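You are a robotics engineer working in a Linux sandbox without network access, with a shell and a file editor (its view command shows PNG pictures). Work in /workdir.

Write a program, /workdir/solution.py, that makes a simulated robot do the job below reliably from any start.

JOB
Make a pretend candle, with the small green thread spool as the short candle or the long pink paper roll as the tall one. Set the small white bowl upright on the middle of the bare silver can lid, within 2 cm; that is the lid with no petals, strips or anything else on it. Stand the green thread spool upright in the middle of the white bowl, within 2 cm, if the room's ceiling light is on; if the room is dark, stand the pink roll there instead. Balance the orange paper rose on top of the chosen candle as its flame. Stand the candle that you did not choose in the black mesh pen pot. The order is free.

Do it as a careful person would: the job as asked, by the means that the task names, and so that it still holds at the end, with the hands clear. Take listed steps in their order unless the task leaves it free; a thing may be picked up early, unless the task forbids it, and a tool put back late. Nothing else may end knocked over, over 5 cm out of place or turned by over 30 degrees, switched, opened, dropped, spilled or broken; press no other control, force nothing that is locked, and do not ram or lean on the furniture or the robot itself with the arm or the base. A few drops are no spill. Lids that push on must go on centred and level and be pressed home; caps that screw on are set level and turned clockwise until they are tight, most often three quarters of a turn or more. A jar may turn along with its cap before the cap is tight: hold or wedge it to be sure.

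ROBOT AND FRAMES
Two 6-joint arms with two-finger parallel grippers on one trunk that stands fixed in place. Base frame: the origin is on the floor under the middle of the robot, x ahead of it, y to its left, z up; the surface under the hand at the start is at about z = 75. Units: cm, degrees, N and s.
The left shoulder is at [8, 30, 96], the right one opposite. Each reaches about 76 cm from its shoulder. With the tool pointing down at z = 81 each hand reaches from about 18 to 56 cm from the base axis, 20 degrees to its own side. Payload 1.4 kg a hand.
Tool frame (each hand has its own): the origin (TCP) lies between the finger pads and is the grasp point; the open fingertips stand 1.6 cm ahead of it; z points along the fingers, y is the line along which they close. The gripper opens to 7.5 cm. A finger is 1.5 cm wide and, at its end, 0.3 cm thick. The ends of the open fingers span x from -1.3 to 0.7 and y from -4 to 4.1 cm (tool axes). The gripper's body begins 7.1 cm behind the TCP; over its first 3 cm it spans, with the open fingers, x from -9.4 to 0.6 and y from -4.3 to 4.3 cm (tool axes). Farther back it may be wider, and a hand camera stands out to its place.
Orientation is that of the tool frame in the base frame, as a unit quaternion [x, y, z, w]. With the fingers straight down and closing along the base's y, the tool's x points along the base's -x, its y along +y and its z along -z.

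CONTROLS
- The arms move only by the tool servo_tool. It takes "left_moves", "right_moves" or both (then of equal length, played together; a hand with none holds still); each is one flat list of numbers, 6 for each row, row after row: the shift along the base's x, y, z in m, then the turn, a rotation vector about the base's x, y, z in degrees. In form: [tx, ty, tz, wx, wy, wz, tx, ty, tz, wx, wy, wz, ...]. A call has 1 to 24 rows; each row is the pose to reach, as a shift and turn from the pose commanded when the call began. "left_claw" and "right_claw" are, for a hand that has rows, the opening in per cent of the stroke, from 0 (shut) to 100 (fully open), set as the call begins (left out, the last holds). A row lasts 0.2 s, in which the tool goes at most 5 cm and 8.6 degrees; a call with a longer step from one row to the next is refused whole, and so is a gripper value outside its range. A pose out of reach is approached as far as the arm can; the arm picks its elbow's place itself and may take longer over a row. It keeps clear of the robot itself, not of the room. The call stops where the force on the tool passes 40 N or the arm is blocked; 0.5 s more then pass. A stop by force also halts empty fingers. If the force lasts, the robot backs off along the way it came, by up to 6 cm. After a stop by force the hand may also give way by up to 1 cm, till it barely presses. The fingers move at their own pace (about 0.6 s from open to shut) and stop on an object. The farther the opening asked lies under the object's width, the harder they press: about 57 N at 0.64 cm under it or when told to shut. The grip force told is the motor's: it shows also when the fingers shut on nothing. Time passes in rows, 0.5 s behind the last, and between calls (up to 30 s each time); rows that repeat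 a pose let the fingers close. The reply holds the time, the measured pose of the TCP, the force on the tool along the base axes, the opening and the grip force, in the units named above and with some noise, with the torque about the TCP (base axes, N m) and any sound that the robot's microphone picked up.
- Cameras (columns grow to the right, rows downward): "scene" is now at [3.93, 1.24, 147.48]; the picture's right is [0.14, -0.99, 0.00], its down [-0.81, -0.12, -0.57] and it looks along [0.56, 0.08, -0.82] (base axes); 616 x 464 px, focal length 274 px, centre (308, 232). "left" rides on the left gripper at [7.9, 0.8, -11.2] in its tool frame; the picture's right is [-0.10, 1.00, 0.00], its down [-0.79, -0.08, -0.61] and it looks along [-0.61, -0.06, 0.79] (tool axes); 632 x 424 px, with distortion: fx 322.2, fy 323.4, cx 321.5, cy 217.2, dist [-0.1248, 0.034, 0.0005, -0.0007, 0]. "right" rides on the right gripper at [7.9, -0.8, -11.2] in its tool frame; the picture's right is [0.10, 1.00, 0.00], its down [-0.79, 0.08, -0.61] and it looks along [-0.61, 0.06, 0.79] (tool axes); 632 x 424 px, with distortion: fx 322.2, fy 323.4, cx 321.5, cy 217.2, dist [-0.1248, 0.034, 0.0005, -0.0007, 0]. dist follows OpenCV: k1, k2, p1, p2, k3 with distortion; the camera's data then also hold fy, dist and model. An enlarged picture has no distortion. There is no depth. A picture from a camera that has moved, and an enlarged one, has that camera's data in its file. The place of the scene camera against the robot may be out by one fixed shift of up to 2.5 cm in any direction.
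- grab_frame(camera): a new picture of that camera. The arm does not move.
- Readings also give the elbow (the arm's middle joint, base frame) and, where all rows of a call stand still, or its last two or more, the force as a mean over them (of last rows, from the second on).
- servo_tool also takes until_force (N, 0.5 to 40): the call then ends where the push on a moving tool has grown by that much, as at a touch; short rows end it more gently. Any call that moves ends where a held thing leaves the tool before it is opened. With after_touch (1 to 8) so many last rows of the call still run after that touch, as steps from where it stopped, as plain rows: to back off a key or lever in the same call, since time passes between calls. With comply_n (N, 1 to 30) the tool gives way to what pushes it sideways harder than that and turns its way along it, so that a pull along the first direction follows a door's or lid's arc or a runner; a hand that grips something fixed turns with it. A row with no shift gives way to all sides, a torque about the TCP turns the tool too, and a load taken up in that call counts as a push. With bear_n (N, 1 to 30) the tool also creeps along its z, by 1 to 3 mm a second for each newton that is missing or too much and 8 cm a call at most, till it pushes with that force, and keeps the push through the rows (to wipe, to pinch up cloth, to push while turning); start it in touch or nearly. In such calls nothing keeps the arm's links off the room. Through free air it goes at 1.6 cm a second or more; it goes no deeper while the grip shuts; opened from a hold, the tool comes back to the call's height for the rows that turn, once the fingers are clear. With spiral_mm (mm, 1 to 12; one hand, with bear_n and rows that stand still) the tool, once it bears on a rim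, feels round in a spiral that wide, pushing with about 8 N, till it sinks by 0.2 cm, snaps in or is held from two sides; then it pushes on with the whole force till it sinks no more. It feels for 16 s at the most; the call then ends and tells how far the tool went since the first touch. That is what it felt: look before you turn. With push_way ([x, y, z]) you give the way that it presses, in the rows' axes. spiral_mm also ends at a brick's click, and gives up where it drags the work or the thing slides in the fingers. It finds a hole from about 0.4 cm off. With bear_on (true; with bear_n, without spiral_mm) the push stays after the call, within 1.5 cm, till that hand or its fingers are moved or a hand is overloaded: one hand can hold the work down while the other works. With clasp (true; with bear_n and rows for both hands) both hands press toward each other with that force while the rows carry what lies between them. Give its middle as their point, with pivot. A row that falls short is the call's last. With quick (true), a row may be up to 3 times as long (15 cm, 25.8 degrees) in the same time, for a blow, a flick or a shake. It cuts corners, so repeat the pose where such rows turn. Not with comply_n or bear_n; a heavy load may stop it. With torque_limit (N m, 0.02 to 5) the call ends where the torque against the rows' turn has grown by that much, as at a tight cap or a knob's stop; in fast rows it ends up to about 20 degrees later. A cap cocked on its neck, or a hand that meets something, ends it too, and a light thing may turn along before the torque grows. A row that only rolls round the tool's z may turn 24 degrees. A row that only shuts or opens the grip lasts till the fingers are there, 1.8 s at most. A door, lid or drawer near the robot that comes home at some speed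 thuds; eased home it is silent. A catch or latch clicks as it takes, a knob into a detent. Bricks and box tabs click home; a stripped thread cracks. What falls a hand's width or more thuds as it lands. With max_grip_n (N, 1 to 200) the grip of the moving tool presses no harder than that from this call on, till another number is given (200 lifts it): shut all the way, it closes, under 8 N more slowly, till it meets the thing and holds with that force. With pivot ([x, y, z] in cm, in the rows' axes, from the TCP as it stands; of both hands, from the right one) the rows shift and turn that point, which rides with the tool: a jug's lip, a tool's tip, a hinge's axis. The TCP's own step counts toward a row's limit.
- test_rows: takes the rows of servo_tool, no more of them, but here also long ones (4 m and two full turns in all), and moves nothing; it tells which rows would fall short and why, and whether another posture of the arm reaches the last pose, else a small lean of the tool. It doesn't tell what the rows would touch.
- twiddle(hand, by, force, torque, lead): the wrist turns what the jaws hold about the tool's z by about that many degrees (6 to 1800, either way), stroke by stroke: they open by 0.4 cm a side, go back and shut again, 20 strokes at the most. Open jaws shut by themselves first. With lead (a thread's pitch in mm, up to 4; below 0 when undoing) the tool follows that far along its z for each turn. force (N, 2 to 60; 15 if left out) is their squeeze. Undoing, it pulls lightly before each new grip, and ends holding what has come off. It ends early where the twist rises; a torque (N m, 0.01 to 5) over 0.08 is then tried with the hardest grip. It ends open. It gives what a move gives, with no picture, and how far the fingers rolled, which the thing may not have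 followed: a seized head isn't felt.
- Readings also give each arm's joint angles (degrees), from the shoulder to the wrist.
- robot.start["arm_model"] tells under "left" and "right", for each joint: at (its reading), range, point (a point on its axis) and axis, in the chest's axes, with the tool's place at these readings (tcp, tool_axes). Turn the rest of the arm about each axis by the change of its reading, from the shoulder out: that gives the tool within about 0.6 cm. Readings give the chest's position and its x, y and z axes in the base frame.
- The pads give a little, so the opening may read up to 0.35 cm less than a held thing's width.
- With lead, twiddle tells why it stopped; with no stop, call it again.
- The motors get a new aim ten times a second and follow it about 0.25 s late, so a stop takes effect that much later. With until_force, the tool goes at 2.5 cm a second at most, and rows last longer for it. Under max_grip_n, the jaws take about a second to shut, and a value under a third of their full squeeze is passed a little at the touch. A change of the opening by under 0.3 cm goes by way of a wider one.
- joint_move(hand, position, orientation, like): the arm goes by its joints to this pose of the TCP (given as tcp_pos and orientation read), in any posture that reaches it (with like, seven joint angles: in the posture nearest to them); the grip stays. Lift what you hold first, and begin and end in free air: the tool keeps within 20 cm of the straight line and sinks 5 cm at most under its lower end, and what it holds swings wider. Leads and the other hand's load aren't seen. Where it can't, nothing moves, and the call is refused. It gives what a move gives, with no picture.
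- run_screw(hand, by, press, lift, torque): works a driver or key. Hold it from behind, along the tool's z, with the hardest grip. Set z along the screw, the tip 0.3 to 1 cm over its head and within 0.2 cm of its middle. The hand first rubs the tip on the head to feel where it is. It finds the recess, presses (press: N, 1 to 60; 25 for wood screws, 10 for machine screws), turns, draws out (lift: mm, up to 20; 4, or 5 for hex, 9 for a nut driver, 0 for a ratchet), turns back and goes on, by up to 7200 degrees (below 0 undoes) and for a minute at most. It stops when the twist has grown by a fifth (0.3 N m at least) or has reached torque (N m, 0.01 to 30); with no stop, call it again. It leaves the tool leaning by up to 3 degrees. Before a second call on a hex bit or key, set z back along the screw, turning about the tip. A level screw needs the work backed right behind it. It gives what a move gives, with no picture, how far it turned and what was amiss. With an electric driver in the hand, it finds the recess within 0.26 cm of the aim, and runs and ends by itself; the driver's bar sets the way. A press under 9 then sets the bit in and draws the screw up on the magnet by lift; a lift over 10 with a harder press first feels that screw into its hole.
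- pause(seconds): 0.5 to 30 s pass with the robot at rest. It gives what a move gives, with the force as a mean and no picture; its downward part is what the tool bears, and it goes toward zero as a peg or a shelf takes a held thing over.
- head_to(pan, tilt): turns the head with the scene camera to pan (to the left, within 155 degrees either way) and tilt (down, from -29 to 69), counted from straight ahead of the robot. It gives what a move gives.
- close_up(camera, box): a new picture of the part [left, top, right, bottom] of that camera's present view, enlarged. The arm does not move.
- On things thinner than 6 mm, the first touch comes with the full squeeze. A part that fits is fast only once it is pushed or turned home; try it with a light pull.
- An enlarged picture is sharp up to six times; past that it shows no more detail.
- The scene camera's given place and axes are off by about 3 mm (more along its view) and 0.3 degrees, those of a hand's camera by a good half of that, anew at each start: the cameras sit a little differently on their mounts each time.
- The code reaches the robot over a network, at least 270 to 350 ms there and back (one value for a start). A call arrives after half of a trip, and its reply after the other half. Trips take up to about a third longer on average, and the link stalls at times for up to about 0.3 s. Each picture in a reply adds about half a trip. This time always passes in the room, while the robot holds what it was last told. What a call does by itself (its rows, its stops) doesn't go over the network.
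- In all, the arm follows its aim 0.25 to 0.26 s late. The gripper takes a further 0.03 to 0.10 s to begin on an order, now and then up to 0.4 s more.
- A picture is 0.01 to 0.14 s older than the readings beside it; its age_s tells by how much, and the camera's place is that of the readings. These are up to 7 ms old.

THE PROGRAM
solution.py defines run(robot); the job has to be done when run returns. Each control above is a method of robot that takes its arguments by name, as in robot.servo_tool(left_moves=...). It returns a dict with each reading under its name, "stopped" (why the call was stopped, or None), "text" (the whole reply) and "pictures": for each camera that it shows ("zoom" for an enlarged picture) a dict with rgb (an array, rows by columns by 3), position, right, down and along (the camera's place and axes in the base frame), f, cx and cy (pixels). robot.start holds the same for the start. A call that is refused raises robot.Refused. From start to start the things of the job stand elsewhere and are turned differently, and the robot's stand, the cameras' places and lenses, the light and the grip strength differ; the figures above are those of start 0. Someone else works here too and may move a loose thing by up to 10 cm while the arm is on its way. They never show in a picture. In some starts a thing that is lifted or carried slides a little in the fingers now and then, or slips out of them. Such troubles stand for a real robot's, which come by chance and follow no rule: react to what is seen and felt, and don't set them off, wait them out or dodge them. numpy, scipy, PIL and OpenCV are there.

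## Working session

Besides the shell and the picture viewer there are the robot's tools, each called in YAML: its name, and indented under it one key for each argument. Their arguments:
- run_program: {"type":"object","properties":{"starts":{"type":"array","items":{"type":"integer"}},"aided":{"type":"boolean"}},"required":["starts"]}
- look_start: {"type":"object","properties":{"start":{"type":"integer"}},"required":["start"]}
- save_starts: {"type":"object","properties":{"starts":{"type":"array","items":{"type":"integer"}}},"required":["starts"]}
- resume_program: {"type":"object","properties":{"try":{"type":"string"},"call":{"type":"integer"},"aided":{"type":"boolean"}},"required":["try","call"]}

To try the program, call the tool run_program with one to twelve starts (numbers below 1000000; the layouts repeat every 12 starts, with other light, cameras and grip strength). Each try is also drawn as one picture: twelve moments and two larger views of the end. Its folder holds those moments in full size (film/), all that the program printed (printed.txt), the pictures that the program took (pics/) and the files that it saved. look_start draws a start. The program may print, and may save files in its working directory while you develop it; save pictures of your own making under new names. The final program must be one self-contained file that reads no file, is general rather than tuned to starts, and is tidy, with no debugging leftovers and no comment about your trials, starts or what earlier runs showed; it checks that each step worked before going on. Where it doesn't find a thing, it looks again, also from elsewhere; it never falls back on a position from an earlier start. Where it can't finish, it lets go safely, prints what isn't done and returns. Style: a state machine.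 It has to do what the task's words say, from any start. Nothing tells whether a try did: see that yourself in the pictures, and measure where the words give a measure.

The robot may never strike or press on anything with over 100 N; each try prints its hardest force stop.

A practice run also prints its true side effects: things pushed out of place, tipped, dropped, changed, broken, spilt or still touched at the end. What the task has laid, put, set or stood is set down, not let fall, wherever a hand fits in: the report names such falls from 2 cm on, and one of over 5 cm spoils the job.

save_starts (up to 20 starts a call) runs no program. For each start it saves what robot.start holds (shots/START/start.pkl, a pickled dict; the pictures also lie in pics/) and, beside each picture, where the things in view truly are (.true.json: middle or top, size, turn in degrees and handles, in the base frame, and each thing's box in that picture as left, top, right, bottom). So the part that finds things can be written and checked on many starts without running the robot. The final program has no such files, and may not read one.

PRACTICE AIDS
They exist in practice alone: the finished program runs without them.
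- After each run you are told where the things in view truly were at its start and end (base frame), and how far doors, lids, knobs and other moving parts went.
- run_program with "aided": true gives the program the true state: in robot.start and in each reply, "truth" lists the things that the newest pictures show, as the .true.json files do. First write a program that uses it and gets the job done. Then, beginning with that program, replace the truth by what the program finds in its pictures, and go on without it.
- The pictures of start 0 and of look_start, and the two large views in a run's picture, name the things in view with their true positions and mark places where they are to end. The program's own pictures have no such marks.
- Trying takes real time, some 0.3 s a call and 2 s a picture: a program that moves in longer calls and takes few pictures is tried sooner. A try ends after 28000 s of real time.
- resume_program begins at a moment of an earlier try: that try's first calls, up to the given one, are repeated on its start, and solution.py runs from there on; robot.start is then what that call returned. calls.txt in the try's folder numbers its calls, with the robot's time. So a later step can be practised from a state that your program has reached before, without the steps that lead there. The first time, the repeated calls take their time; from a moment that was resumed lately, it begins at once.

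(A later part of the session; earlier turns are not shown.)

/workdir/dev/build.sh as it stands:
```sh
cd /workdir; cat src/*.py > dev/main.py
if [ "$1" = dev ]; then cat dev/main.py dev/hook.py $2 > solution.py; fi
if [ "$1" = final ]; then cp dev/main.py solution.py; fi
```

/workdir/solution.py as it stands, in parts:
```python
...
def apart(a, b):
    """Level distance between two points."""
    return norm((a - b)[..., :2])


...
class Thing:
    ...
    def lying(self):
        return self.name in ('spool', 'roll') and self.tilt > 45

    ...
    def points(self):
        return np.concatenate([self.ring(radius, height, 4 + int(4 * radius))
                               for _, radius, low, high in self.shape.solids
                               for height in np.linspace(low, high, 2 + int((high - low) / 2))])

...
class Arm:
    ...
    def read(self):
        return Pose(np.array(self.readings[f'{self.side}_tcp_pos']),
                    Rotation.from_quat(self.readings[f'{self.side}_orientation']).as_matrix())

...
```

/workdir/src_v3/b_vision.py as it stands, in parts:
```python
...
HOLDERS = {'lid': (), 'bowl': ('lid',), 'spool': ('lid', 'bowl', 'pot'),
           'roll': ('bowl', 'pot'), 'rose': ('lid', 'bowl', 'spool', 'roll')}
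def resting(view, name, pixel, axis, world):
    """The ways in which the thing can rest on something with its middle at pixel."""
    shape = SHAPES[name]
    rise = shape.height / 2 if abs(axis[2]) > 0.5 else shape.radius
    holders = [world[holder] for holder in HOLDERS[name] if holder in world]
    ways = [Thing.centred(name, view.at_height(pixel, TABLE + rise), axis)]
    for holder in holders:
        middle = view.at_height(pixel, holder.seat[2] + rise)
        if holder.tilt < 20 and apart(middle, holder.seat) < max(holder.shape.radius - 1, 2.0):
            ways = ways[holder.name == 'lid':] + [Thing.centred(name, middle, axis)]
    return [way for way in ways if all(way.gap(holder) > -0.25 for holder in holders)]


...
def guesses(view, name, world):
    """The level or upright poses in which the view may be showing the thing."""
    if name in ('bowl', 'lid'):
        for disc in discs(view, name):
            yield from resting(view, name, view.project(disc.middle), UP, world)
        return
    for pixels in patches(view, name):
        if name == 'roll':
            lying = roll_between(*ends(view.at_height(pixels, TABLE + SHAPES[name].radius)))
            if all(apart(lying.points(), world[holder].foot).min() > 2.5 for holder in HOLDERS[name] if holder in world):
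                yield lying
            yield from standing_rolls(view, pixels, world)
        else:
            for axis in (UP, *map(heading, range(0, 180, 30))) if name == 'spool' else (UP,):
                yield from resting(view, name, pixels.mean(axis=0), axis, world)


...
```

```bash
cd /workdir && sed -n '/plan roll/,$p' runs/016_start31/dev.txt | cut -c1-200 | sed -n '/^AIM/,$p' | head -50; echo; sed -n '/plan roll/,$p' runs/016_start30/dev.txt | cut -c1-200 | sed -n '/^AIM/,$p' | head -60
```

```text
AIM #150 t=268.2
  confirm True pot[ 0.95 -0.8   0.  ]t0/0 roll[ 0.73 -0.72  1.53]t3/96
    #152 r 1 [ 0.01 -0.2   0.  ] [-2.  3.  0.] -> [ 42.91 -41.03 104.15] F [ 1. -3.  1.] w 2.06  
    #153 r 2 [ 0.02 -0.07 -1.47] [ 0. -0. -0.] -> [ 43.03 -41.18 102.98] F [-0.  0.  2.] w 2.06  
  confirm True pot[ 0.95 -0.8   0.  ]t0/0 roll[ 0.8  -0.76  1.44]t1/93
SET_DOWN #154 t=271.5
    #155 r 1 [-0.06  0.08 -1.5 ] [0. 0. 0.] -> [ 42.93 -41.03 101.57] F [-1. -2.  1.] w 2.06  
    #156 r 1 [-0.   -0.01 -1.5 ] [0. 0. 0.] -> [ 42.98 -41.14  99.96] F [-2. -0.  3.] w 2.06  
    #157 r 1 [-0.03  0.05 -1.5 ] [0. 0. 0.] -> [ 42.96 -41.19  98.44] F [-1.  1.  3.] w 2.06  
    #158 r 1 [-0.02  0.08 -1.5 ] [0. 0. 0.] -> [ 42.96 -41.08  96.93] F [-1. -0.  2.] w 2.06  
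    #159 r 1 [-0.02  0.02 -1.5 ] [0. 0. 0.] -> [ 42.98 -41.    95.45] F [-1. -1.  3.] w 2.06  
    #160 r 1 [-0.03 -0.03 -0.95] [0. 0. 0.] -> [ 43.   -41.06  94.6 ] F [-1. -0.  2.] w 2.06  
    #161 r 1 [-0.04  0.   -0.52] [0. 0. 0.] -> [ 42.99 -41.04  94.01] F [-0. -1.  3.] w 2.06  
    #162 r 1 [-0.04 -0.01 -0.25] [0. 0. 0.] -> [ 42.97 -41.07  93.77] F [ 1. -1.  4.] w 2.06  
    #163 r 1 [-0.03  0.01 -0.25] [0. 0. 0.] -> [ 42.95 -41.08  93.52] F [ 0. -0.  2.] w 2.06  
    #164 r 1 [-0.01  0.02 -0.25] [0. 0. 0.] -> [ 42.97 -41.1   93.28] F [-0.  0.  2.] w 2.06  
    #165 r 1 [-0.03  0.03 -0.25] [0. 0. 0.] -> [ 42.88 -41.07  93.  ] F [-0. -1.  2.] w 2.06  
    #166 r 1 [ 0.03  0.01 -0.25] [0. 0. 0.] -> [ 42.92 -41.07  92.77] F [-0. -1.  3.] w 2.06  
    #167 r 1 [ 0.    0.01 -0.25] [0. 0. 0.] -> [ 43.02 -41.08  92.72] F [ 2. -1.  1.] w 2.06  
    #168 r 1 [-0.06  0.02 -0.25] [0. 0. 0.] -> [ 42.98 -41.11  92.68] F [-1. -1.  4.] w 2.06  
  touch True [ 0.05 -0.06  1.33]
RELEASE #168 t=286.9
    #169 r 1 [0. 0. 0.] [0. 0. 0.] -> [ 42.94 -41.14  92.54] F [ 0. -2.  2.] w 4.48  
    #170 r 9 [-3.62 -1.16  4.64] [ 0. -0.  0.] -> [ 39.29 -42.22  96.55] F [ 2.  0. -2.] w 4.48  
SURVEY #170 t=290.8
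    #171 r 2 [0. 0. 3.] [ 0. -0.  0.] -> [ 39.06 -42.13  99.4 ] F [-0.  2. -4.] w 4.48  
    #172 r 18 [-12.06  -1.87   1.6 ] [  5.  64. -39.] -> [ 27.06 -43.94 101.3 ] F [-6.  1. -6.] w 4.48  
    #173 r 2 [-0.06 -0.06 -0.3 ] [ 4. -2. -5.] -> [ 26.96 -44.07 101.17] F [-2.  0.  0.] w 4.48  
  lost ['bowl']
  world 38 missing [] pot[ 0.95 -0.8   0.  ]t0/0 lid[ 1.09 -0.92  0.  ]t0/0 bowl[ 1.07 -0.97 -0.  ]t0/0 spool[ 1.07 -0.95 -0.  ]t0/0 rose[ 1.   -1.05  0.05]t0/0 roll[ 0.85 -0.25 -0.05]t22/112
INSPECT #178 t=299.1
DECIDE #178 t=299.1
MAXRSS MB 203 cpu 59

AIM #155 t=280.7
  confirm True pot[-1.2   1.15  0.  ]t0/0 roll[-1.22  0.91 -0.15]t2/92
    #157 l 1 [0.68 0.6  0.  ] [ 2. -2.  0.] -> [ 32.51 -28.69 102.21] F [-2.  2. -1.] w 2.05  
    #158 l 2 [0.42 0.17 1.28] [-1. -2. -0.] -> [ 33.07 -28.56 103.11] F [ 4. -6. -1.] w 2.05  
    #159 l 1 [-0.14  0.04 -0.82] [-0.  0.  0.] -> [ 33.04 -28.53 102.75] F [ 2. -3.  2.] w 2.05  
    #160 l 1 [-0.11  0.01 -0.46] [ 0.  0. -0.] -> [ 33.04 -28.51 102.62] F [ 4. -5.  0.] w 2.05  
  lost ['pot']
  confirm False pot[-1.2   1.15  0.  ]t0/0 roll[-0.96  1.03 -0.07]t1/90
  TROUBLE aim the pot is not where it was
RECOVER #161 t=286.5
    #162 l 1 [0. 0. 0.] [0. 0. 0.] -> [ 32.99 -28.51 102.55] F [ 1. -3. -0.] w 2.05  
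    #163 l 2 [0.   0.   1.24] [-0.  0.  0.] -> [ 32.95 -28.47 102.41] F [-1.  1. -3.] w 2.05  
    #164 l 2 [ 0.04 -0.04  1.38] [-1. -1. -0.] -> [ 33.07 -28.56 103.7 ] F [ 1. -3. -2.] w 2.05  
  lost ['pot', 'bowl', 'spool', 'rose']
  look 38 err [-1.02  0.72 -0.65] [ 0.6 -3.1 -1.6] {'roll': 0.07}
  lost ['bowl']
  lost ['spool']
  lost ['rose']
  world 39 missing [] pot[-1.2   1.15  0.  ]t0/0 lid[-1.09  0.85 -0.  ]t0/0 bowl[-1.1  0.7 -0. ]t0/0 spool[-1.13  0.74 -0.  ]t0/0 rose[-1.15  0.69  0.05]t0/0
CARRY #167 t=291.1
    #168 l 4 [0. 0. 6.] [ 0.  0. -0.] -> [ 33.24 -28.72 109.81] F [-1.  2. -3.] w 2.05  
    #169 l 24 [  6.21  10.66 -19.96] [41. 82. 60.] -> [ 39.14 -17.98  92.18] F [-6.  5.  0.] w 2.05  
    #170 l 15 [ 0.68 11.47 -8.59] [27. 25. 48.] -> [39.98 -6.56 83.33] F [-4.  4.  0.] w 2.05  
    #171 l 2 [ 0.15 -0.02 -2.07] [-3.  3.  0.] -> [40.16 -6.49 81.42] F [-1. -0.  1.] w 2.05  
AIM #171 t=308.4
  look 43 err [-1.02  0.72 -0.65] [ 0.6 -3.1 -1.6] {'roll': 0.3}
  load [ 4.47 -0.05  1.21] [-1.    0.   -0.05] roll[-0.83  0.69 -0.61]t89/2 1.0
    #173 l 2 [ 0.02 -0.26 -1.67] [-1.  0.  0.] -> [40.22 -6.81 79.68] F [ 1. -2.  1.] w 2.05  
  look 44 err [-1.02  0.72 -0.65] [ 0.6 -3.1 -1.6] {'roll': 1.0}
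  load [ 4.43 -0.07  1.21] [-1.    0.01 -0.05] roll[-0.84  0.66 -0.55]t90/3 1.0
SET_DOWN #174 t=310.7
    #175 l 1 [-0.04  0.02 -0.47] [0. 0. 0.] -> [40.25 -6.79 79.36] F [-1. -1.  2.] w 2.05  
    #176 l 1 [-0.06  0.01 -0.31] [0. 0. 0.] -> [40.23 -6.78 79.04] F [-0. -0.  1.] w 2.05  
    #177 l 1 [-0.05  0.   -0.25] [0. 0. 0.] -> [40.16 -6.72 78.71] F [-0. -0.  1.] w 2.05  
    #178 l 1 [-0.   -0.03 -0.25] [0. 0. 0.] -> [39.96 -6.72 78.35] F [-4.  5.  2.] w 2.05  
    #179 l 1 [ 0.12 -0.03 -0.25] [0. 0. 0.] -> [39.95 -6.49 77.87] F [-4.  4.  0.] w 2.05  
    #180 l 1 [ 0.12 -0.17 -0.25] [0. 0. 0.] -> [40.14 -6.71 77.7 ] F [-4.  3.  2.] w 2.05  
    #181 l 1 [ 0.01 -0.04 -0.25] [0. 0. 0.] -> [40.12 -6.71 77.41] F [-3.  3.  0.] w 2.05  
  touch False [-0.03  0.07 -0.34]
RELEASE #181 t=319.5
    #182 l 1 [0. 0. 0.] [0. 0. 0.] -> [40.23 -6.81 77.44] F [-1.  1. -0.] w 4.47  
    #183 l 9 [-0.14  0.25  5.99] [0. 0. 0.] -> [39.83 -6.34 82.06] F [-0. -1. -2.] w 4.47  
    #184 l 2 [ 0.26 -0.22  1.37] [-1. -1. -0.] -> [40.13 -6.64 83.54] F [-3.  2. -2.] w 4.47  
  look 45 err [-0.69  0.77 -0.67] [ 2.3  0.5 -0.9] {'lid': 1.0, 'roll': 1.0}
  confirm True roll[-0.94  0.66  0.  ]t90/0 
SURVEY #185 t=324.8
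    #186 l 24 [-1.92 40.91 15.02] [  5. -12. -25.] -> [38.8  33.92 99.42] F [ 5. -1.  2.] w 4.47  
    #187 l 10 [-11.21   9.73   2.44] [  8.  -2. -10.] -> [ 27.6   43.88 101.99] F [3. 1. 2.] w 4.47  
    #188 l 2 [-0.6   0.12 -0.99] [ 1. -1.  1.] -> [ 26.83  43.89 101.01] F [2. 1. 2.] w 4.47  
  world 46 missing [] pot[-1.45  0.9   0.  ]t0/0 lid[-1.04  0.81 -0.  ]t0/0 bowl[-1.11  0.7  -0.  ]t0/0 spool[-1.13  0.74 -0.  ]t0/0 rose[-1.09  0.61  0.05]t0/0 roll[-1.13  0.76  0.  ]t90/0
INSPECT #193 t=338.3
DECIDE #193 t=338.3
  plan roll pot left [ 31.25 -29.    85.6 ] [0. 0. 1.] pick [39.04 -5.95 77.1 ] [-0.09 -0.15 -0.98]
APPROACH #193 t=338.3
    #194 l 1 [0. 0. 0.] [0. 0. 0.] -> [ 26.77  43.91 100.98] F [2. 1. 2.] w 4.54  
    #195 l 24 [ 17.54 -38.45 -11.9 ] [-18.  13.  27.] -> [44.03  5.83 89.26] F [-6.  3. -1.] w 4.54  
    #196 l 9 [ -4.33 -11.73  -5.33] [1. 6. 7.] -> [39.96 -5.99 84.03] F [-8.  8.  1.] w 4.54  
  look 49 err [-0.63  0.96 -0.78] [ 2.6  0.4 -1.3] {'lid': 1.0, 'roll': 1.0}
  confirm True roll[-1.13  0.76  0.  ]t90/0 
    #199 l 3 [-0.17 -0.7  -3.16] [-2.  1. -0.] -> [40.   -6.87 81.17] F [-3.  3.  2.] w 4.54  
```

```bash
cd /workdir && python3 - <<'EOF'
p='src/b_vision.py'; s=open(p).read()
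s=s.replace('''            if all(apart(lying.points(), world[holder].foot).min() > 2.5 for holder in HOLDERS[name] if holder in world):
''','''            holders = [world[holder] for holder in HOLDERS[name] if holder in world]
            if all(apart(lying.points(), holder.foot).min() > 2.5 for holder in holders):
''')
open(p,'w').write(s)
EOF
sh dev/build.sh final; python3 -c "import solution" && grep -n -i 'pickle\|open(\|debug\|start [0-9]\|truth' solution.py; md5sum solution.py; wc -l solution.py
```

```text
67922aa471a8f2a5cce77856193d46fe  solution.py
1652 solution.py
```

run_program:
  starts: [60000,60013,60026,60039,60052,60065,60078,60091]

```text
start 60000: the program ran to its end; ended at 334 s after 197 calls; force stops 0; side effects: none; picture: runs/021_start60000/film.png
truly, at the start (base frame, cm): bowl middle [44.2, 21.2, 76.9], turned -67.0 degrees; bare can lid middle [49.7, 6.2, 75.1], turned 176.0 degrees; thread spool middle [37.5, 8.9, 77.1], turned 36.0 degrees; bead bowl top [44.2, 21.2, 75.7], turned -67.0 degrees; paper rose middle [55.6, -3.0, 76.2], turned -34.0 degrees; paper roll middle [41.4, -7.6, 76.1], turned 39.0 degrees; pen pot middle [50.8, -26.4, 79.9], turned -47.0 degrees; water bowl middle [44.0, 56.0, 77.8], turned -90.0 degrees; paper sheet middle [72.0, -27.0, 75.1]; glue gun middle [77.1, 40.4, 83.8], turned 10.0 degrees; battery pack middle [75.0, 40.0, 76.1], turned 10.0 degrees; sponge middle [62.5, 60.0, 76.6]; paper sheet middle [73.3, -9.9, 75.0]; paper scrap middle [77.4, 15.0, 79.0]; wiping cloth middle [79.9, 20.3, 75.1]; paper scrap middle [79.2, 12.5, 79.0]
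truly, at the end (base frame, cm): bowl middle [50.3, 5.6, 77.0], turned -54.0 degrees; bare can lid middle [49.7, 6.2, 75.1], turned 176.0 degrees; thread spool middle [50.2, 5.1, 78.0], turned 16.0 degrees; bead bowl top [50.3, 5.6, 75.9], turned -54.0 degrees; paper rose middle [50.4, 5.2, 81.3], turned -53.0 degrees; paper roll middle [50.8, -26.3, 85.6], turned 51.0 degrees; pen pot middle [50.8, -26.4, 79.9], turned -47.0 degrees; water bowl middle [44.0, 56.0, 77.8], turned -90.0 degrees; hot glue stick middle [68.1, 38.8, 88.4], slid to 0.0 (shut 0.0, open 4.4)
truly, parts that move: hot glue stick slides from 0 (shut) to 44 (open) mm: 0 at the start, 0 to 0 on the way, 0 at the end
The room is lit, so the spool is the candle.
Moving the bowl to the lid with the left hand.
Moving the spool to the bowl with the right hand.
Moving the rose to the spool with the right hand.
Moving the roll to the pot with the right hand.
The candle is made and the spare one stands in the pen pot.

start 60013: the program ran to its end; ended at 301 s after 183 calls; force stops 0; side effects: none; picture: runs/021_start60013/film.png
truly, at the start (base frame, cm): bowl middle [48.0, 34.3, 76.9], turned 71.0 degrees; bare can lid middle [50.0, 6.0, 75.1], turned 91.0 degrees; thread spool middle [45.7, 24.2, 77.1], turned -104.0 degrees; bead bowl top [48.0, 34.3, 75.7], turned 71.0 degrees; paper rose middle [50.7, -13.0, 76.2], turned 54.0 degrees; paper roll middle [34.5, -5.4, 76.1], turned 102.0 degrees; pen pot middle [45.5, -30.2, 79.9], turned -42.0 degrees; water bowl middle [39.0, 56.0, 77.8], turned -90.0 degrees; paper sheet middle [67.0, -27.0, 75.1]; glue gun middle [72.1, 40.4, 83.8], turned 10.0 degrees; battery pack middle [70.0, 40.0, 76.1], turned 10.0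 degrees; paper scrap middle [72.4, 15.0, 79.0]; sponge middle [57.5, 60.0, 76.6]; paper sheet middle [68.3, -9.9, 75.0]; wiping cloth middle [74.9, 20.3, 75.1]; paper scrap middle [74.2, 12.5, 79.0]
truly, at the end (base frame, cm): bowl middle [50.4, 5.7, 77.0], turned 51.0 degrees; bare can lid middle [50.0, 6.0, 75.1], turned 91.0 degrees; thread spool middle [50.7, 5.5, 78.0], turned -144.0 degrees; bead bowl top [50.4, 5.7, 75.9], turned 51.0 degrees; paper rose middle [50.4, 5.2, 81.3], turned 73.0 degrees; paper roll middle [45.2, -29.7, 85.6], turned -17.0 degrees; pen pot middle [45.5, -30.2, 79.9], turned -42.0 degrees; water bowl middle [39.0, 56.0, 77.8], turned -90.0 degrees; hot glue stick middle [63.1, 38.8, 88.4], slid to 0.0 (shut 0.0, open 4.4); sponge middle [57.5, 60.0, 76.6]
truly, parts that move: hot glue stick slides from 0 (shut) to 44 (open) mm: 0 at the start, 0 to 0 on the way, 0 at the end; stapler arm turns from 0 (shut) to 9 (open) degrees: -0 at the start, -0 to -0 on the way, -0 at the end; glue gun switch slides from 0 (shut) to 12 (open) mm: 0 at the start, 0 to 0 on the way, 0 at the end; glue gun trigger slides from 0 (shut) to 10 (open) mm: -0 at the start, -0 to -0 on the way, -0 at the end
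The room is lit, so the spool is the candle.
Moving the bowl to the lid with the left hand.
Moving the spool to the bowl with the left hand.
Moving the rose to the spool with the right hand.
Moving the roll to the pot with the right hand.
The candle is made and the spare one stands in the pen pot.

start 60026: the program ran to its end; ended at 327 s after 195 calls; force stops 0; side effects: none; picture: runs/021_start60026/film.png
truly, at the start (base frame, cm): bowl middle [54.5, 8.5, 76.9], turned 9.0 degrees; bare can lid middle [49.1, -4.3, 75.1], turned 26.0 degrees; thread spool middle [44.6, 15.0, 77.1], turned -62.0 degrees; bead bowl top [54.5, 8.5, 75.7], turned 9.0 degrees; paper rose middle [48.5, -19.8, 76.2], turned -83.0 degrees; paper roll middle [32.2, -6.0, 76.1], turned 80.0 degrees; pen pot middle [45.2, -37.1, 79.9], turned 23.0 degrees; water bowl middle [44.0, 51.0, 77.8], turned -90.0 degrees; hot glue stick middle [68.1, 33.8, 88.4], slid to 0.0 (shut 0.0, open 4.4); paper sheet middle [72.0, -32.0, 75.1]; glue gun middle [77.1, 35.4, 83.8], turned 10.0 degrees; sponge middle [62.5, 55.0, 76.6]; battery pack middle [75.0, 35.0, 76.1], turned 10.0 degrees; paper sheet middle [73.3, -14.9, 75.0]; can lid with two petals middle [81.0, -21.9, 79.1], turned -90.0 degrees; paper scrap middle [77.4, 10.0, 79.0]
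truly, at the end (base frame, cm): bowl middle [49.2, -4.4, 77.0], turned -1.0 degrees; bare can lid middle [49.1, -4.3, 75.1], turned 26.0 degrees; thread spool middle [49.6, -4.6, 78.0], turned -83.0 degrees; bead bowl top [49.2, -4.4, 75.9], turned -1.0 degrees; paper rose middle [49.6, -4.6, 81.3], turned -73.0 degrees; paper roll middle [44.8, -36.4, 85.6], turned 40.0 degrees; pen pot middle [45.2, -37.1, 79.9], turned 23.0 degrees; water bowl middle [44.0, 51.0, 77.8], turned -90.0 degrees
truly, parts that move: hot glue stick slides from 0 (shut) to 44 (open) mm: 0 at the start, 0 to 0 on the way, 0 at the end; glue gun switch slides from 0 (shut) to 12 (open) mm: 0 at the start, 0 to 0 on the way, 0 at the end
The room is lit, so the spool is the candle.
Moving the bowl to the lid with the left hand.
Moving the spool to the bowl with the left hand.
Moving the rose to the spool with the right hand.
Moving the roll to the pot with the right hand.
The candle is made and the spare one stands in the pen pot.

start 60039: the program ran to its end; ended at 310 s after 175 calls; force stops 0; side effects: none; picture: runs/021_start60039/film.png
truly, at the start (base frame, cm): bowl middle [43.0, 25.5, 76.9], turned -94.0 degrees; bare can lid middle [43.6, 12.1, 75.1], turned -13.0 degrees; thread spool middle [33.9, 25.5, 77.1], turned 137.0 degrees; bead bowl top [43.0, 25.5, 75.7], turned -94.0 degrees; paper rose middle [47.1, -10.2, 76.2], turned 17.0 degrees; paper roll middle [35.0, -6.0, 76.1], turned -90.0 degrees; pen pot middle [50.7, -22.6, 79.9], turned 107.0 degrees; water bowl middle [39.0, 56.0, 77.8], turned -90.0 degrees; paper sheet middle [67.0, -27.0, 75.1]; glue gun middle [72.1, 40.4, 83.8], turned 10.0 degrees; battery pack middle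 [70.0, 40.0, 76.1], turned 10.0 degrees; sponge middle [57.5, 60.0, 76.6]; paper scrap middle [72.4, 15.0, 79.0]; paper sheet middle [68.3, -9.9, 75.0]; wiping cloth middle [74.9, 20.3, 75.1]; paper scrap middle [74.2, 12.5, 79.0]
truly, at the end (base frame, cm): bowl middle [43.5, 12.2, 77.0], turned -86.0 degrees; bare can lid middle [43.6, 12.1, 75.1], turned -13.0 degrees; thread spool middle [43.7, 12.0, 78.0], turned 138.0 degrees; bead bowl top [43.5, 12.2, 75.9], turned -86.0 degrees; paper rose middle [43.6, 12.1, 81.3], turned 58.0 degrees; paper roll middle [50.2, -22.0, 85.6], turned 136.0 degrees; pen pot middle [50.7, -22.6, 79.9], turned 107.0 degrees; water bowl middle [39.0, 56.0, 77.8], turned -90.0 degrees; hot glue stick middle [63.1, 38.8, 88.4], slid to 0.0 (shut 0.0, open 4.4); sponge middle [57.5, 60.0, 76.6]
truly, parts that move: hot glue stick slides from 0 (shut) to 44 (open) mm: 0 at the start, 0 to 0 on the way, 0 at the end
The room is lit, so the spool is the candle.
Moving the bowl to the lid with the left hand.
Moving the spool to the bowl with the left hand.
Moving the rose to the spool with the left hand.
Moving the roll to the pot with the right hand.
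The candle is made and the spare one stands in the pen pot.

start 60052: the program ran to its end; ended at 312 s after 195 calls; force stops 0; side effects: none; picture: runs/021_start60052/film.png
truly, at the start (base frame, cm): bowl middle [44.4, 28.9, 76.9], turned 146.0 degrees; bare can lid middle [47.4, 14.2, 75.1], turned 102.0 degrees; thread spool middle [28.4, 11.4, 77.1], turned 156.0 degrees; bead bowl top [44.4, 28.9, 75.7], turned 146.0 degrees; paper rose middle [48.1, -3.8, 76.2], turned -116.0 degrees; paper roll middle [32.8, -5.7, 76.1], turned 33.0 degrees; pen pot middle [43.1, -23.0, 79.9], turned 17.0 degrees; water bowl middle [39.0, 56.0, 77.8], turned -90.0 degrees; glue gun switch middle [67.0, 39.5, 90.7], slid to 0.0 (shut 0.0, open 1.2); paper sheet middle [67.0, -27.0, 75.1]; glue gun middle [72.1, 40.4, 83.8], turned 10.0 degrees; battery pack middle [70.0, 40.0, 76.1], turned 10.0 degrees; sponge middle [57.5, 60.0, 76.6]; paper scrap middle [72.4, 15.0, 79.0]; paper sheet middle [68.3, -9.9, 75.0]; wiping cloth middle [74.9, 20.3, 75.1]
truly, at the end (base frame, cm): bowl middle [47.4, 14.2, 77.0], turned 136.0 degrees; bare can lid middle [47.4, 14.2, 75.1], turned 102.0 degrees; thread spool middle [47.9, 14.1, 78.0], turned 176.0 degrees; bead bowl top [47.4, 14.2, 75.9], turned 136.0 degrees; paper rose middle [48.0, 14.1, 81.3], turned -95.0 degrees; paper roll middle [43.0, -23.2, 85.6], turned -170.0 degrees; pen pot middle [43.1, -23.0, 79.9], turned 17.0 degrees; water bowl middle [39.0, 56.0, 77.8], turned -90.0 degrees; hot glue stick middle [63.1, 38.8, 88.4], slid to 0.0 (shut 0.0, open 4.4); sponge middle [57.5, 60.0, 76.6]
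truly, parts that move: glue gun switch slides from 0 (shut) to 12 (open) mm: 0 at the start, 0 to 0 on the way, 0 at the end; hot glue stick slides from 0 (shut) to 44 (open) mm: 0 at the start, 0 to 0 on the way, 0 at the end; glue gun trigger slides from 0 (shut) to 10 (open) mm: -0 at the start, -0 to -0 on the way, -0 at the end
The room is lit, so the spool is the candle.
Moving the bowl to the lid with the left hand.
Moving the spool to the bowl with the left hand.
Moving the rose to the spool with the left hand.
Moving the roll to the pot with the left hand.
The candle is made and the spare one stands in the pen pot.

start 60065: the program ran to its end; ended at 311 s after 184 calls; force stops 0; side effects: none; picture: runs/021_start60065/film.png
truly, at the start (base frame, cm): bowl middle [39.5, 27.9, 76.9], turned -24.0 degrees; bare can lid middle [48.3, 7.7, 75.1], turned 164.0 degrees; thread spool middle [27.4, 22.7, 77.1], turned 7.0 degrees; bead bowl top [39.5, 27.9, 75.7], turned -24.0 degrees; paper rose middle [50.8, -7.8, 76.2], turned 101.0 degrees; paper roll middle [35.8, -16.5, 76.1], turned 99.0 degrees; pen pot middle [45.4, -21.9, 79.9], turned 62.0 degrees; water bowl middle [39.0, 56.0, 77.8], turned -90.0 degrees; paper sheet middle [67.0, -27.0, 75.1]; glue gun middle [72.1, 40.4, 83.8], turned 10.0 degrees; battery pack middle [70.0, 40.0, 76.1], turned 10.0 degrees; sponge middle [57.5, 60.0, 76.6]; paper scrap middle [72.4, 15.0, 79.0]; paper sheet middle [68.3, -9.9, 75.0]; wiping cloth middle [74.9, 20.3, 75.1]; can lid with two petals middle [76.0, -16.9, 79.1], turned -90.0 degrees
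truly, at the end (base frame, cm): bowl middle [48.3, 7.6, 77.0], turned -57.0 degrees; bare can lid middle [48.3, 7.7, 75.1], turned 164.0 degrees; thread spool middle [48.6, 7.7, 78.0], turned -48.0 degrees; bead bowl top [48.3, 7.6, 75.9], turned -57.0 degrees; paper rose middle [48.4, 7.6, 81.3], turned 102.0 degrees; paper roll middle [45.4, -22.1, 85.6], turned 10.0 degrees; pen pot middle [45.4, -21.9, 79.9], turned 62.0 degrees; water bowl middle [39.0, 56.0, 77.8], turned -90.0 degrees; hot glue stick middle [63.1, 38.8, 88.4], slid to 0.0 (shut 0.0, open 4.4); sponge middle [57.5, 60.0, 76.6]
truly, parts that move: hot glue stick slides from 0 (shut) to 44 (open) mm: 0 at the start, 0 to 0 on the way, 0 at the end; glue gun switch slides from 0 (shut) to 12 (open) mm: 0 at the start, 0 to 0 on the way, 0 at the end
The room is lit, so the spool is the candle.
Moving the bowl to the lid with the left hand.
Moving the spool to the bowl with the right hand.
Moving the rose to the spool with the right hand.
Moving the roll to the pot with the right hand.
The candle is made and the spare one stands in the pen pot.

start 60078: the program ran to its end; ended at 374 s after 212 calls; force stops 0; side effects: none; picture: runs/021_start60078/film.png
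truly, at the start (base frame, cm): bowl middle [44.0, 26.0, 76.9], turned 133.0 degrees; bare can lid middle [43.9, 11.0, 75.1], turned -98.0 degrees; thread spool middle [30.9, 21.5, 77.1], turned 153.0 degrees; bead bowl top [44.0, 26.0, 75.7], turned 133.0 degrees; paper rose middle [35.8, -20.9, 76.2], turned 117.0 degrees; paper roll middle [27.5, -4.3, 76.1], turned -45.0 degrees; pen pot middle [32.7, -29.9, 79.9], turned 2.0 degrees; water bowl middle [34.0, 51.0, 77.8], turned -90.0 degrees; glue gun middle [67.1, 35.4, 83.8], turned 10.0 degrees; paper sheet middle [62.0, -32.0, 75.1]; battery pack middle [65.0, 35.0, 76.1], turned 10.0 degrees; sponge middle [52.5, 55.0, 76.6]; paper sheet middle [63.3, -14.9, 75.0]; can lid with two petals middle [71.0, -21.9, 79.1], turned -90.0 degrees; ruler middle [73.5, -30.4, 79.1], turned -121.0 degrees; paper scrap middle [67.4, 10.0, 79.0]
truly, at the end (base frame, cm): bowl middle [44.5, 11.1, 77.0], turned 127.0 degrees; bare can lid middle [43.9, 11.0, 75.1], turned -98.0 degrees; thread spool middle [44.8, 11.4, 78.0], turned 143.0 degrees; bead bowl top [44.5, 11.1, 75.9], turned 127.0 degrees; paper rose middle [44.8, 11.4, 81.3], turned -172.0 degrees; paper roll middle [33.3, -29.9, 85.6], turned -22.0 degrees; pen pot middle [32.7, -29.9, 79.9], turned 2.0 degrees; water bowl middle [34.0, 51.0, 77.8], turned -90.0 degrees; hot glue stick middle [58.1, 33.8, 88.4], slid to 0.0 (shut 0.0, open 4.4); sponge middle [52.5, 55.0, 76.6]; glue gun middle [67.1, 35.4, 83.8], turned 10.0 degrees
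truly, parts that move: hot glue stick slides from 0 (shut) to 44 (open) mm: 0 at the start, 0 to 0 on the way, 0 at the end; glue gun switch slides from 0 (shut) to 12 (open) mm: 0 at the start, 0 to 0 on the way, 0 at the end; glue gun trigger slides from 0 (shut) to 10 (open) mm: -0 at the start, -0 to -0 on the way, -0 at the end
The room is lit, so the spool is the candle.
Moving the bowl to the lid with the left hand.
Trouble while in APPROACH: the bowl is not where it was
Taking a closer look at the bowl.
Moving the bowl to the lid with the left hand.
Moving the spool to the bowl with the right hand.
Moving the rose to the spool with the left hand.
Moving the roll to the pot with the left hand.
The candle is made and the spare one stands in the pen pot.

start 60091: the program ran to its end; ended at 299 s after 169 calls; force stops 0; side effects: none; picture: runs/021_start60091/film.png
truly, at the start (base frame, cm): bowl middle [51.2, 8.4, 76.9], turned 164.0 degrees; bare can lid middle [35.0, -3.2, 75.1], turned 97.0 degrees; thread spool middle [38.9, 10.3, 77.1], turned -50.0 degrees; bead bowl top [51.2, 8.4, 75.7], turned 164.0 degrees; paper rose middle [45.6, -7.3, 76.2], turned -64.0 degrees; paper roll middle [34.6, -23.0, 76.1], turned -162.0 degrees; pen pot middle [44.3, -41.2, 79.9], turned -160.0 degrees; hot glue stick middle [63.1, 33.8, 88.4], slid to 0.0 (shut 0.0, open 4.4); water bowl middle [39.0, 51.0, 77.8], turned -90.0 degrees; paper sheet middle [67.0, -32.0, 75.1]; glue gun middle [72.1, 35.4, 83.8], turned 10.0 degrees; sponge middle [57.5, 55.0, 76.6]; battery pack middle [70.0, 35.0, 76.1], turned 10.0 degrees; paper sheet middle [68.3, -14.9, 75.0]; can lid with two petals middle [76.0, -21.9, 79.1], turned -90.0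 degrees; paper scrap middle [72.4, 10.0, 79.0]
truly, at the end (base frame, cm): bowl middle [35.3, -3.3, 77.0], turned 132.0 degrees; bare can lid middle [35.0, -3.2, 75.1], turned 97.0 degrees; thread spool middle [35.5, -3.7, 78.0], turned -59.0 degrees; bead bowl top [35.3, -3.3, 75.9], turned 132.0 degrees; paper rose middle [35.6, -3.7, 81.3], turned -54.0 degrees; paper roll middle [41.9, -41.2, 84.9], turned -11.0 degrees; pen pot middle [44.3, -41.2, 79.9], turned -160.0 degrees; water bowl middle [39.0, 51.0, 77.8], turned -90.0 degrees; hot glue stick middle [63.1, 33.8, 88.4], slid to 0.0 (shut 0.0, open 4.4); sponge middle [57.5, 55.0, 76.6]
truly, parts that move: hot glue stick slides from 0 (shut) to 44 (open) mm: 0 at the start, 0 to 0 on the way, 0 at the end; glue gun switch slides from 0 (shut) to 12 (open) mm: 0 at the start, 0 to 0 on the way, 0 at the end
The room is lit, so the spool is the candle.
Moving the bowl to the lid with the left hand.
Moving the spool to the bowl with the left hand.
Moving the rose to the spool with the left hand.
Moving the roll to the pot with the right hand.
The candle is made and the spare one stands in the pen pot.
```

View /workdir/runs/021_start60091/film.png

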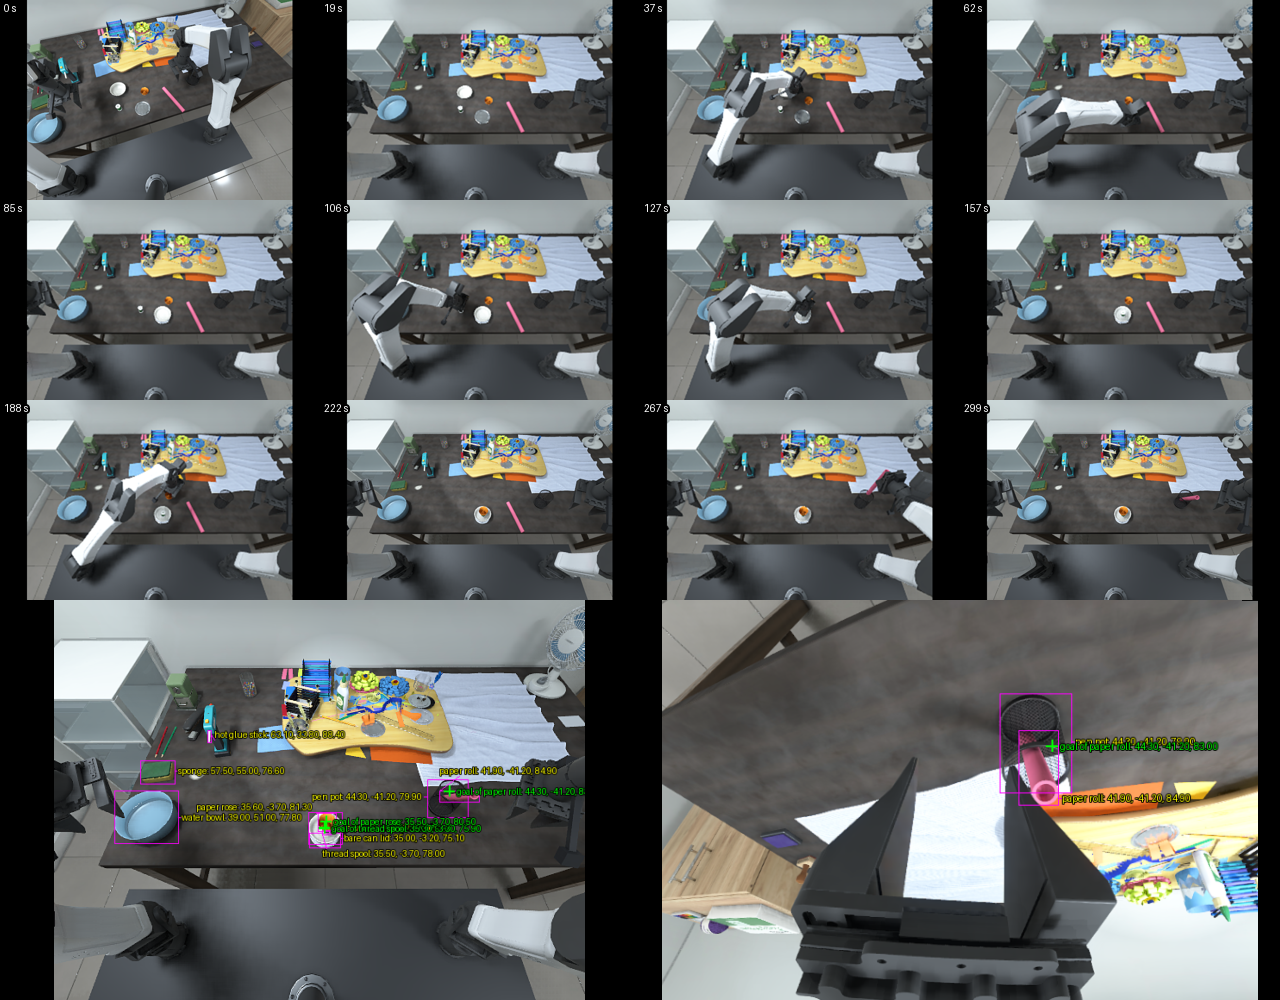

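```bash
cd /workdir && ls runs/021_start60091 runs/021_start60091/film; ls runs/021_start60091/pics | grep png | tail -14; tail -32 runs/021_start60091/calls.txt | cut -c1-220
```

```text
runs/021_start60091:
calls.txt
film
film.png
pics
printed.txt
solution.py

runs/021_start60091/film:
00_0s.png
01_19s.png
02_37s.png
03_62s.png
04_85s.png
05_106s.png
06_127s.png
07_157s.png
08_188s.png
09_222s.png
10_267s.png
11_299s.png
149_scene.png
150_zoom.png
151_zoom.png
152_zoom.png
156_zoom.png
157_right.png
160_right.png
167_right.png
171_zoom.png
174_zoom.png
195_scene.png
196_zoom.png
197_zoom.png
198_zoom.png
138 250.6 s servo_tool
139 251.8 s servo_tool
140 252.1 s grab_frame
141 258.8 s servo_tool
142 260.0 s servo_tool
143 262.1 s servo_tool
144 262.6 s close_up
145 267.0 s servo_tool
146 267.3 s close_up
147 271.5 s servo_tool
148 272.6 s servo_tool
149 273.6 s servo_tool
150 274.6 s servo_tool
151 275.7 s servo_tool
152 276.7 s servo_tool
153 277.7 s servo_tool
154 278.7 s servo_tool
155 279.8 s servo_tool
156 280.8 s servo_tool
157 281.8 s servo_tool
158 282.9 s servo_tool
159 283.9 s servo_tool
160 285.1 s servo_tool
161 287.8 s servo_tool
162 289.6 s servo_tool
163 293.4 s servo_tool
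164 294.6 s servo_tool
165 295.9 s head_to
166 296.3 s grab_frame
167 296.9 s close_up
168 297.5 s close_up
169 298.2 s close_up
```

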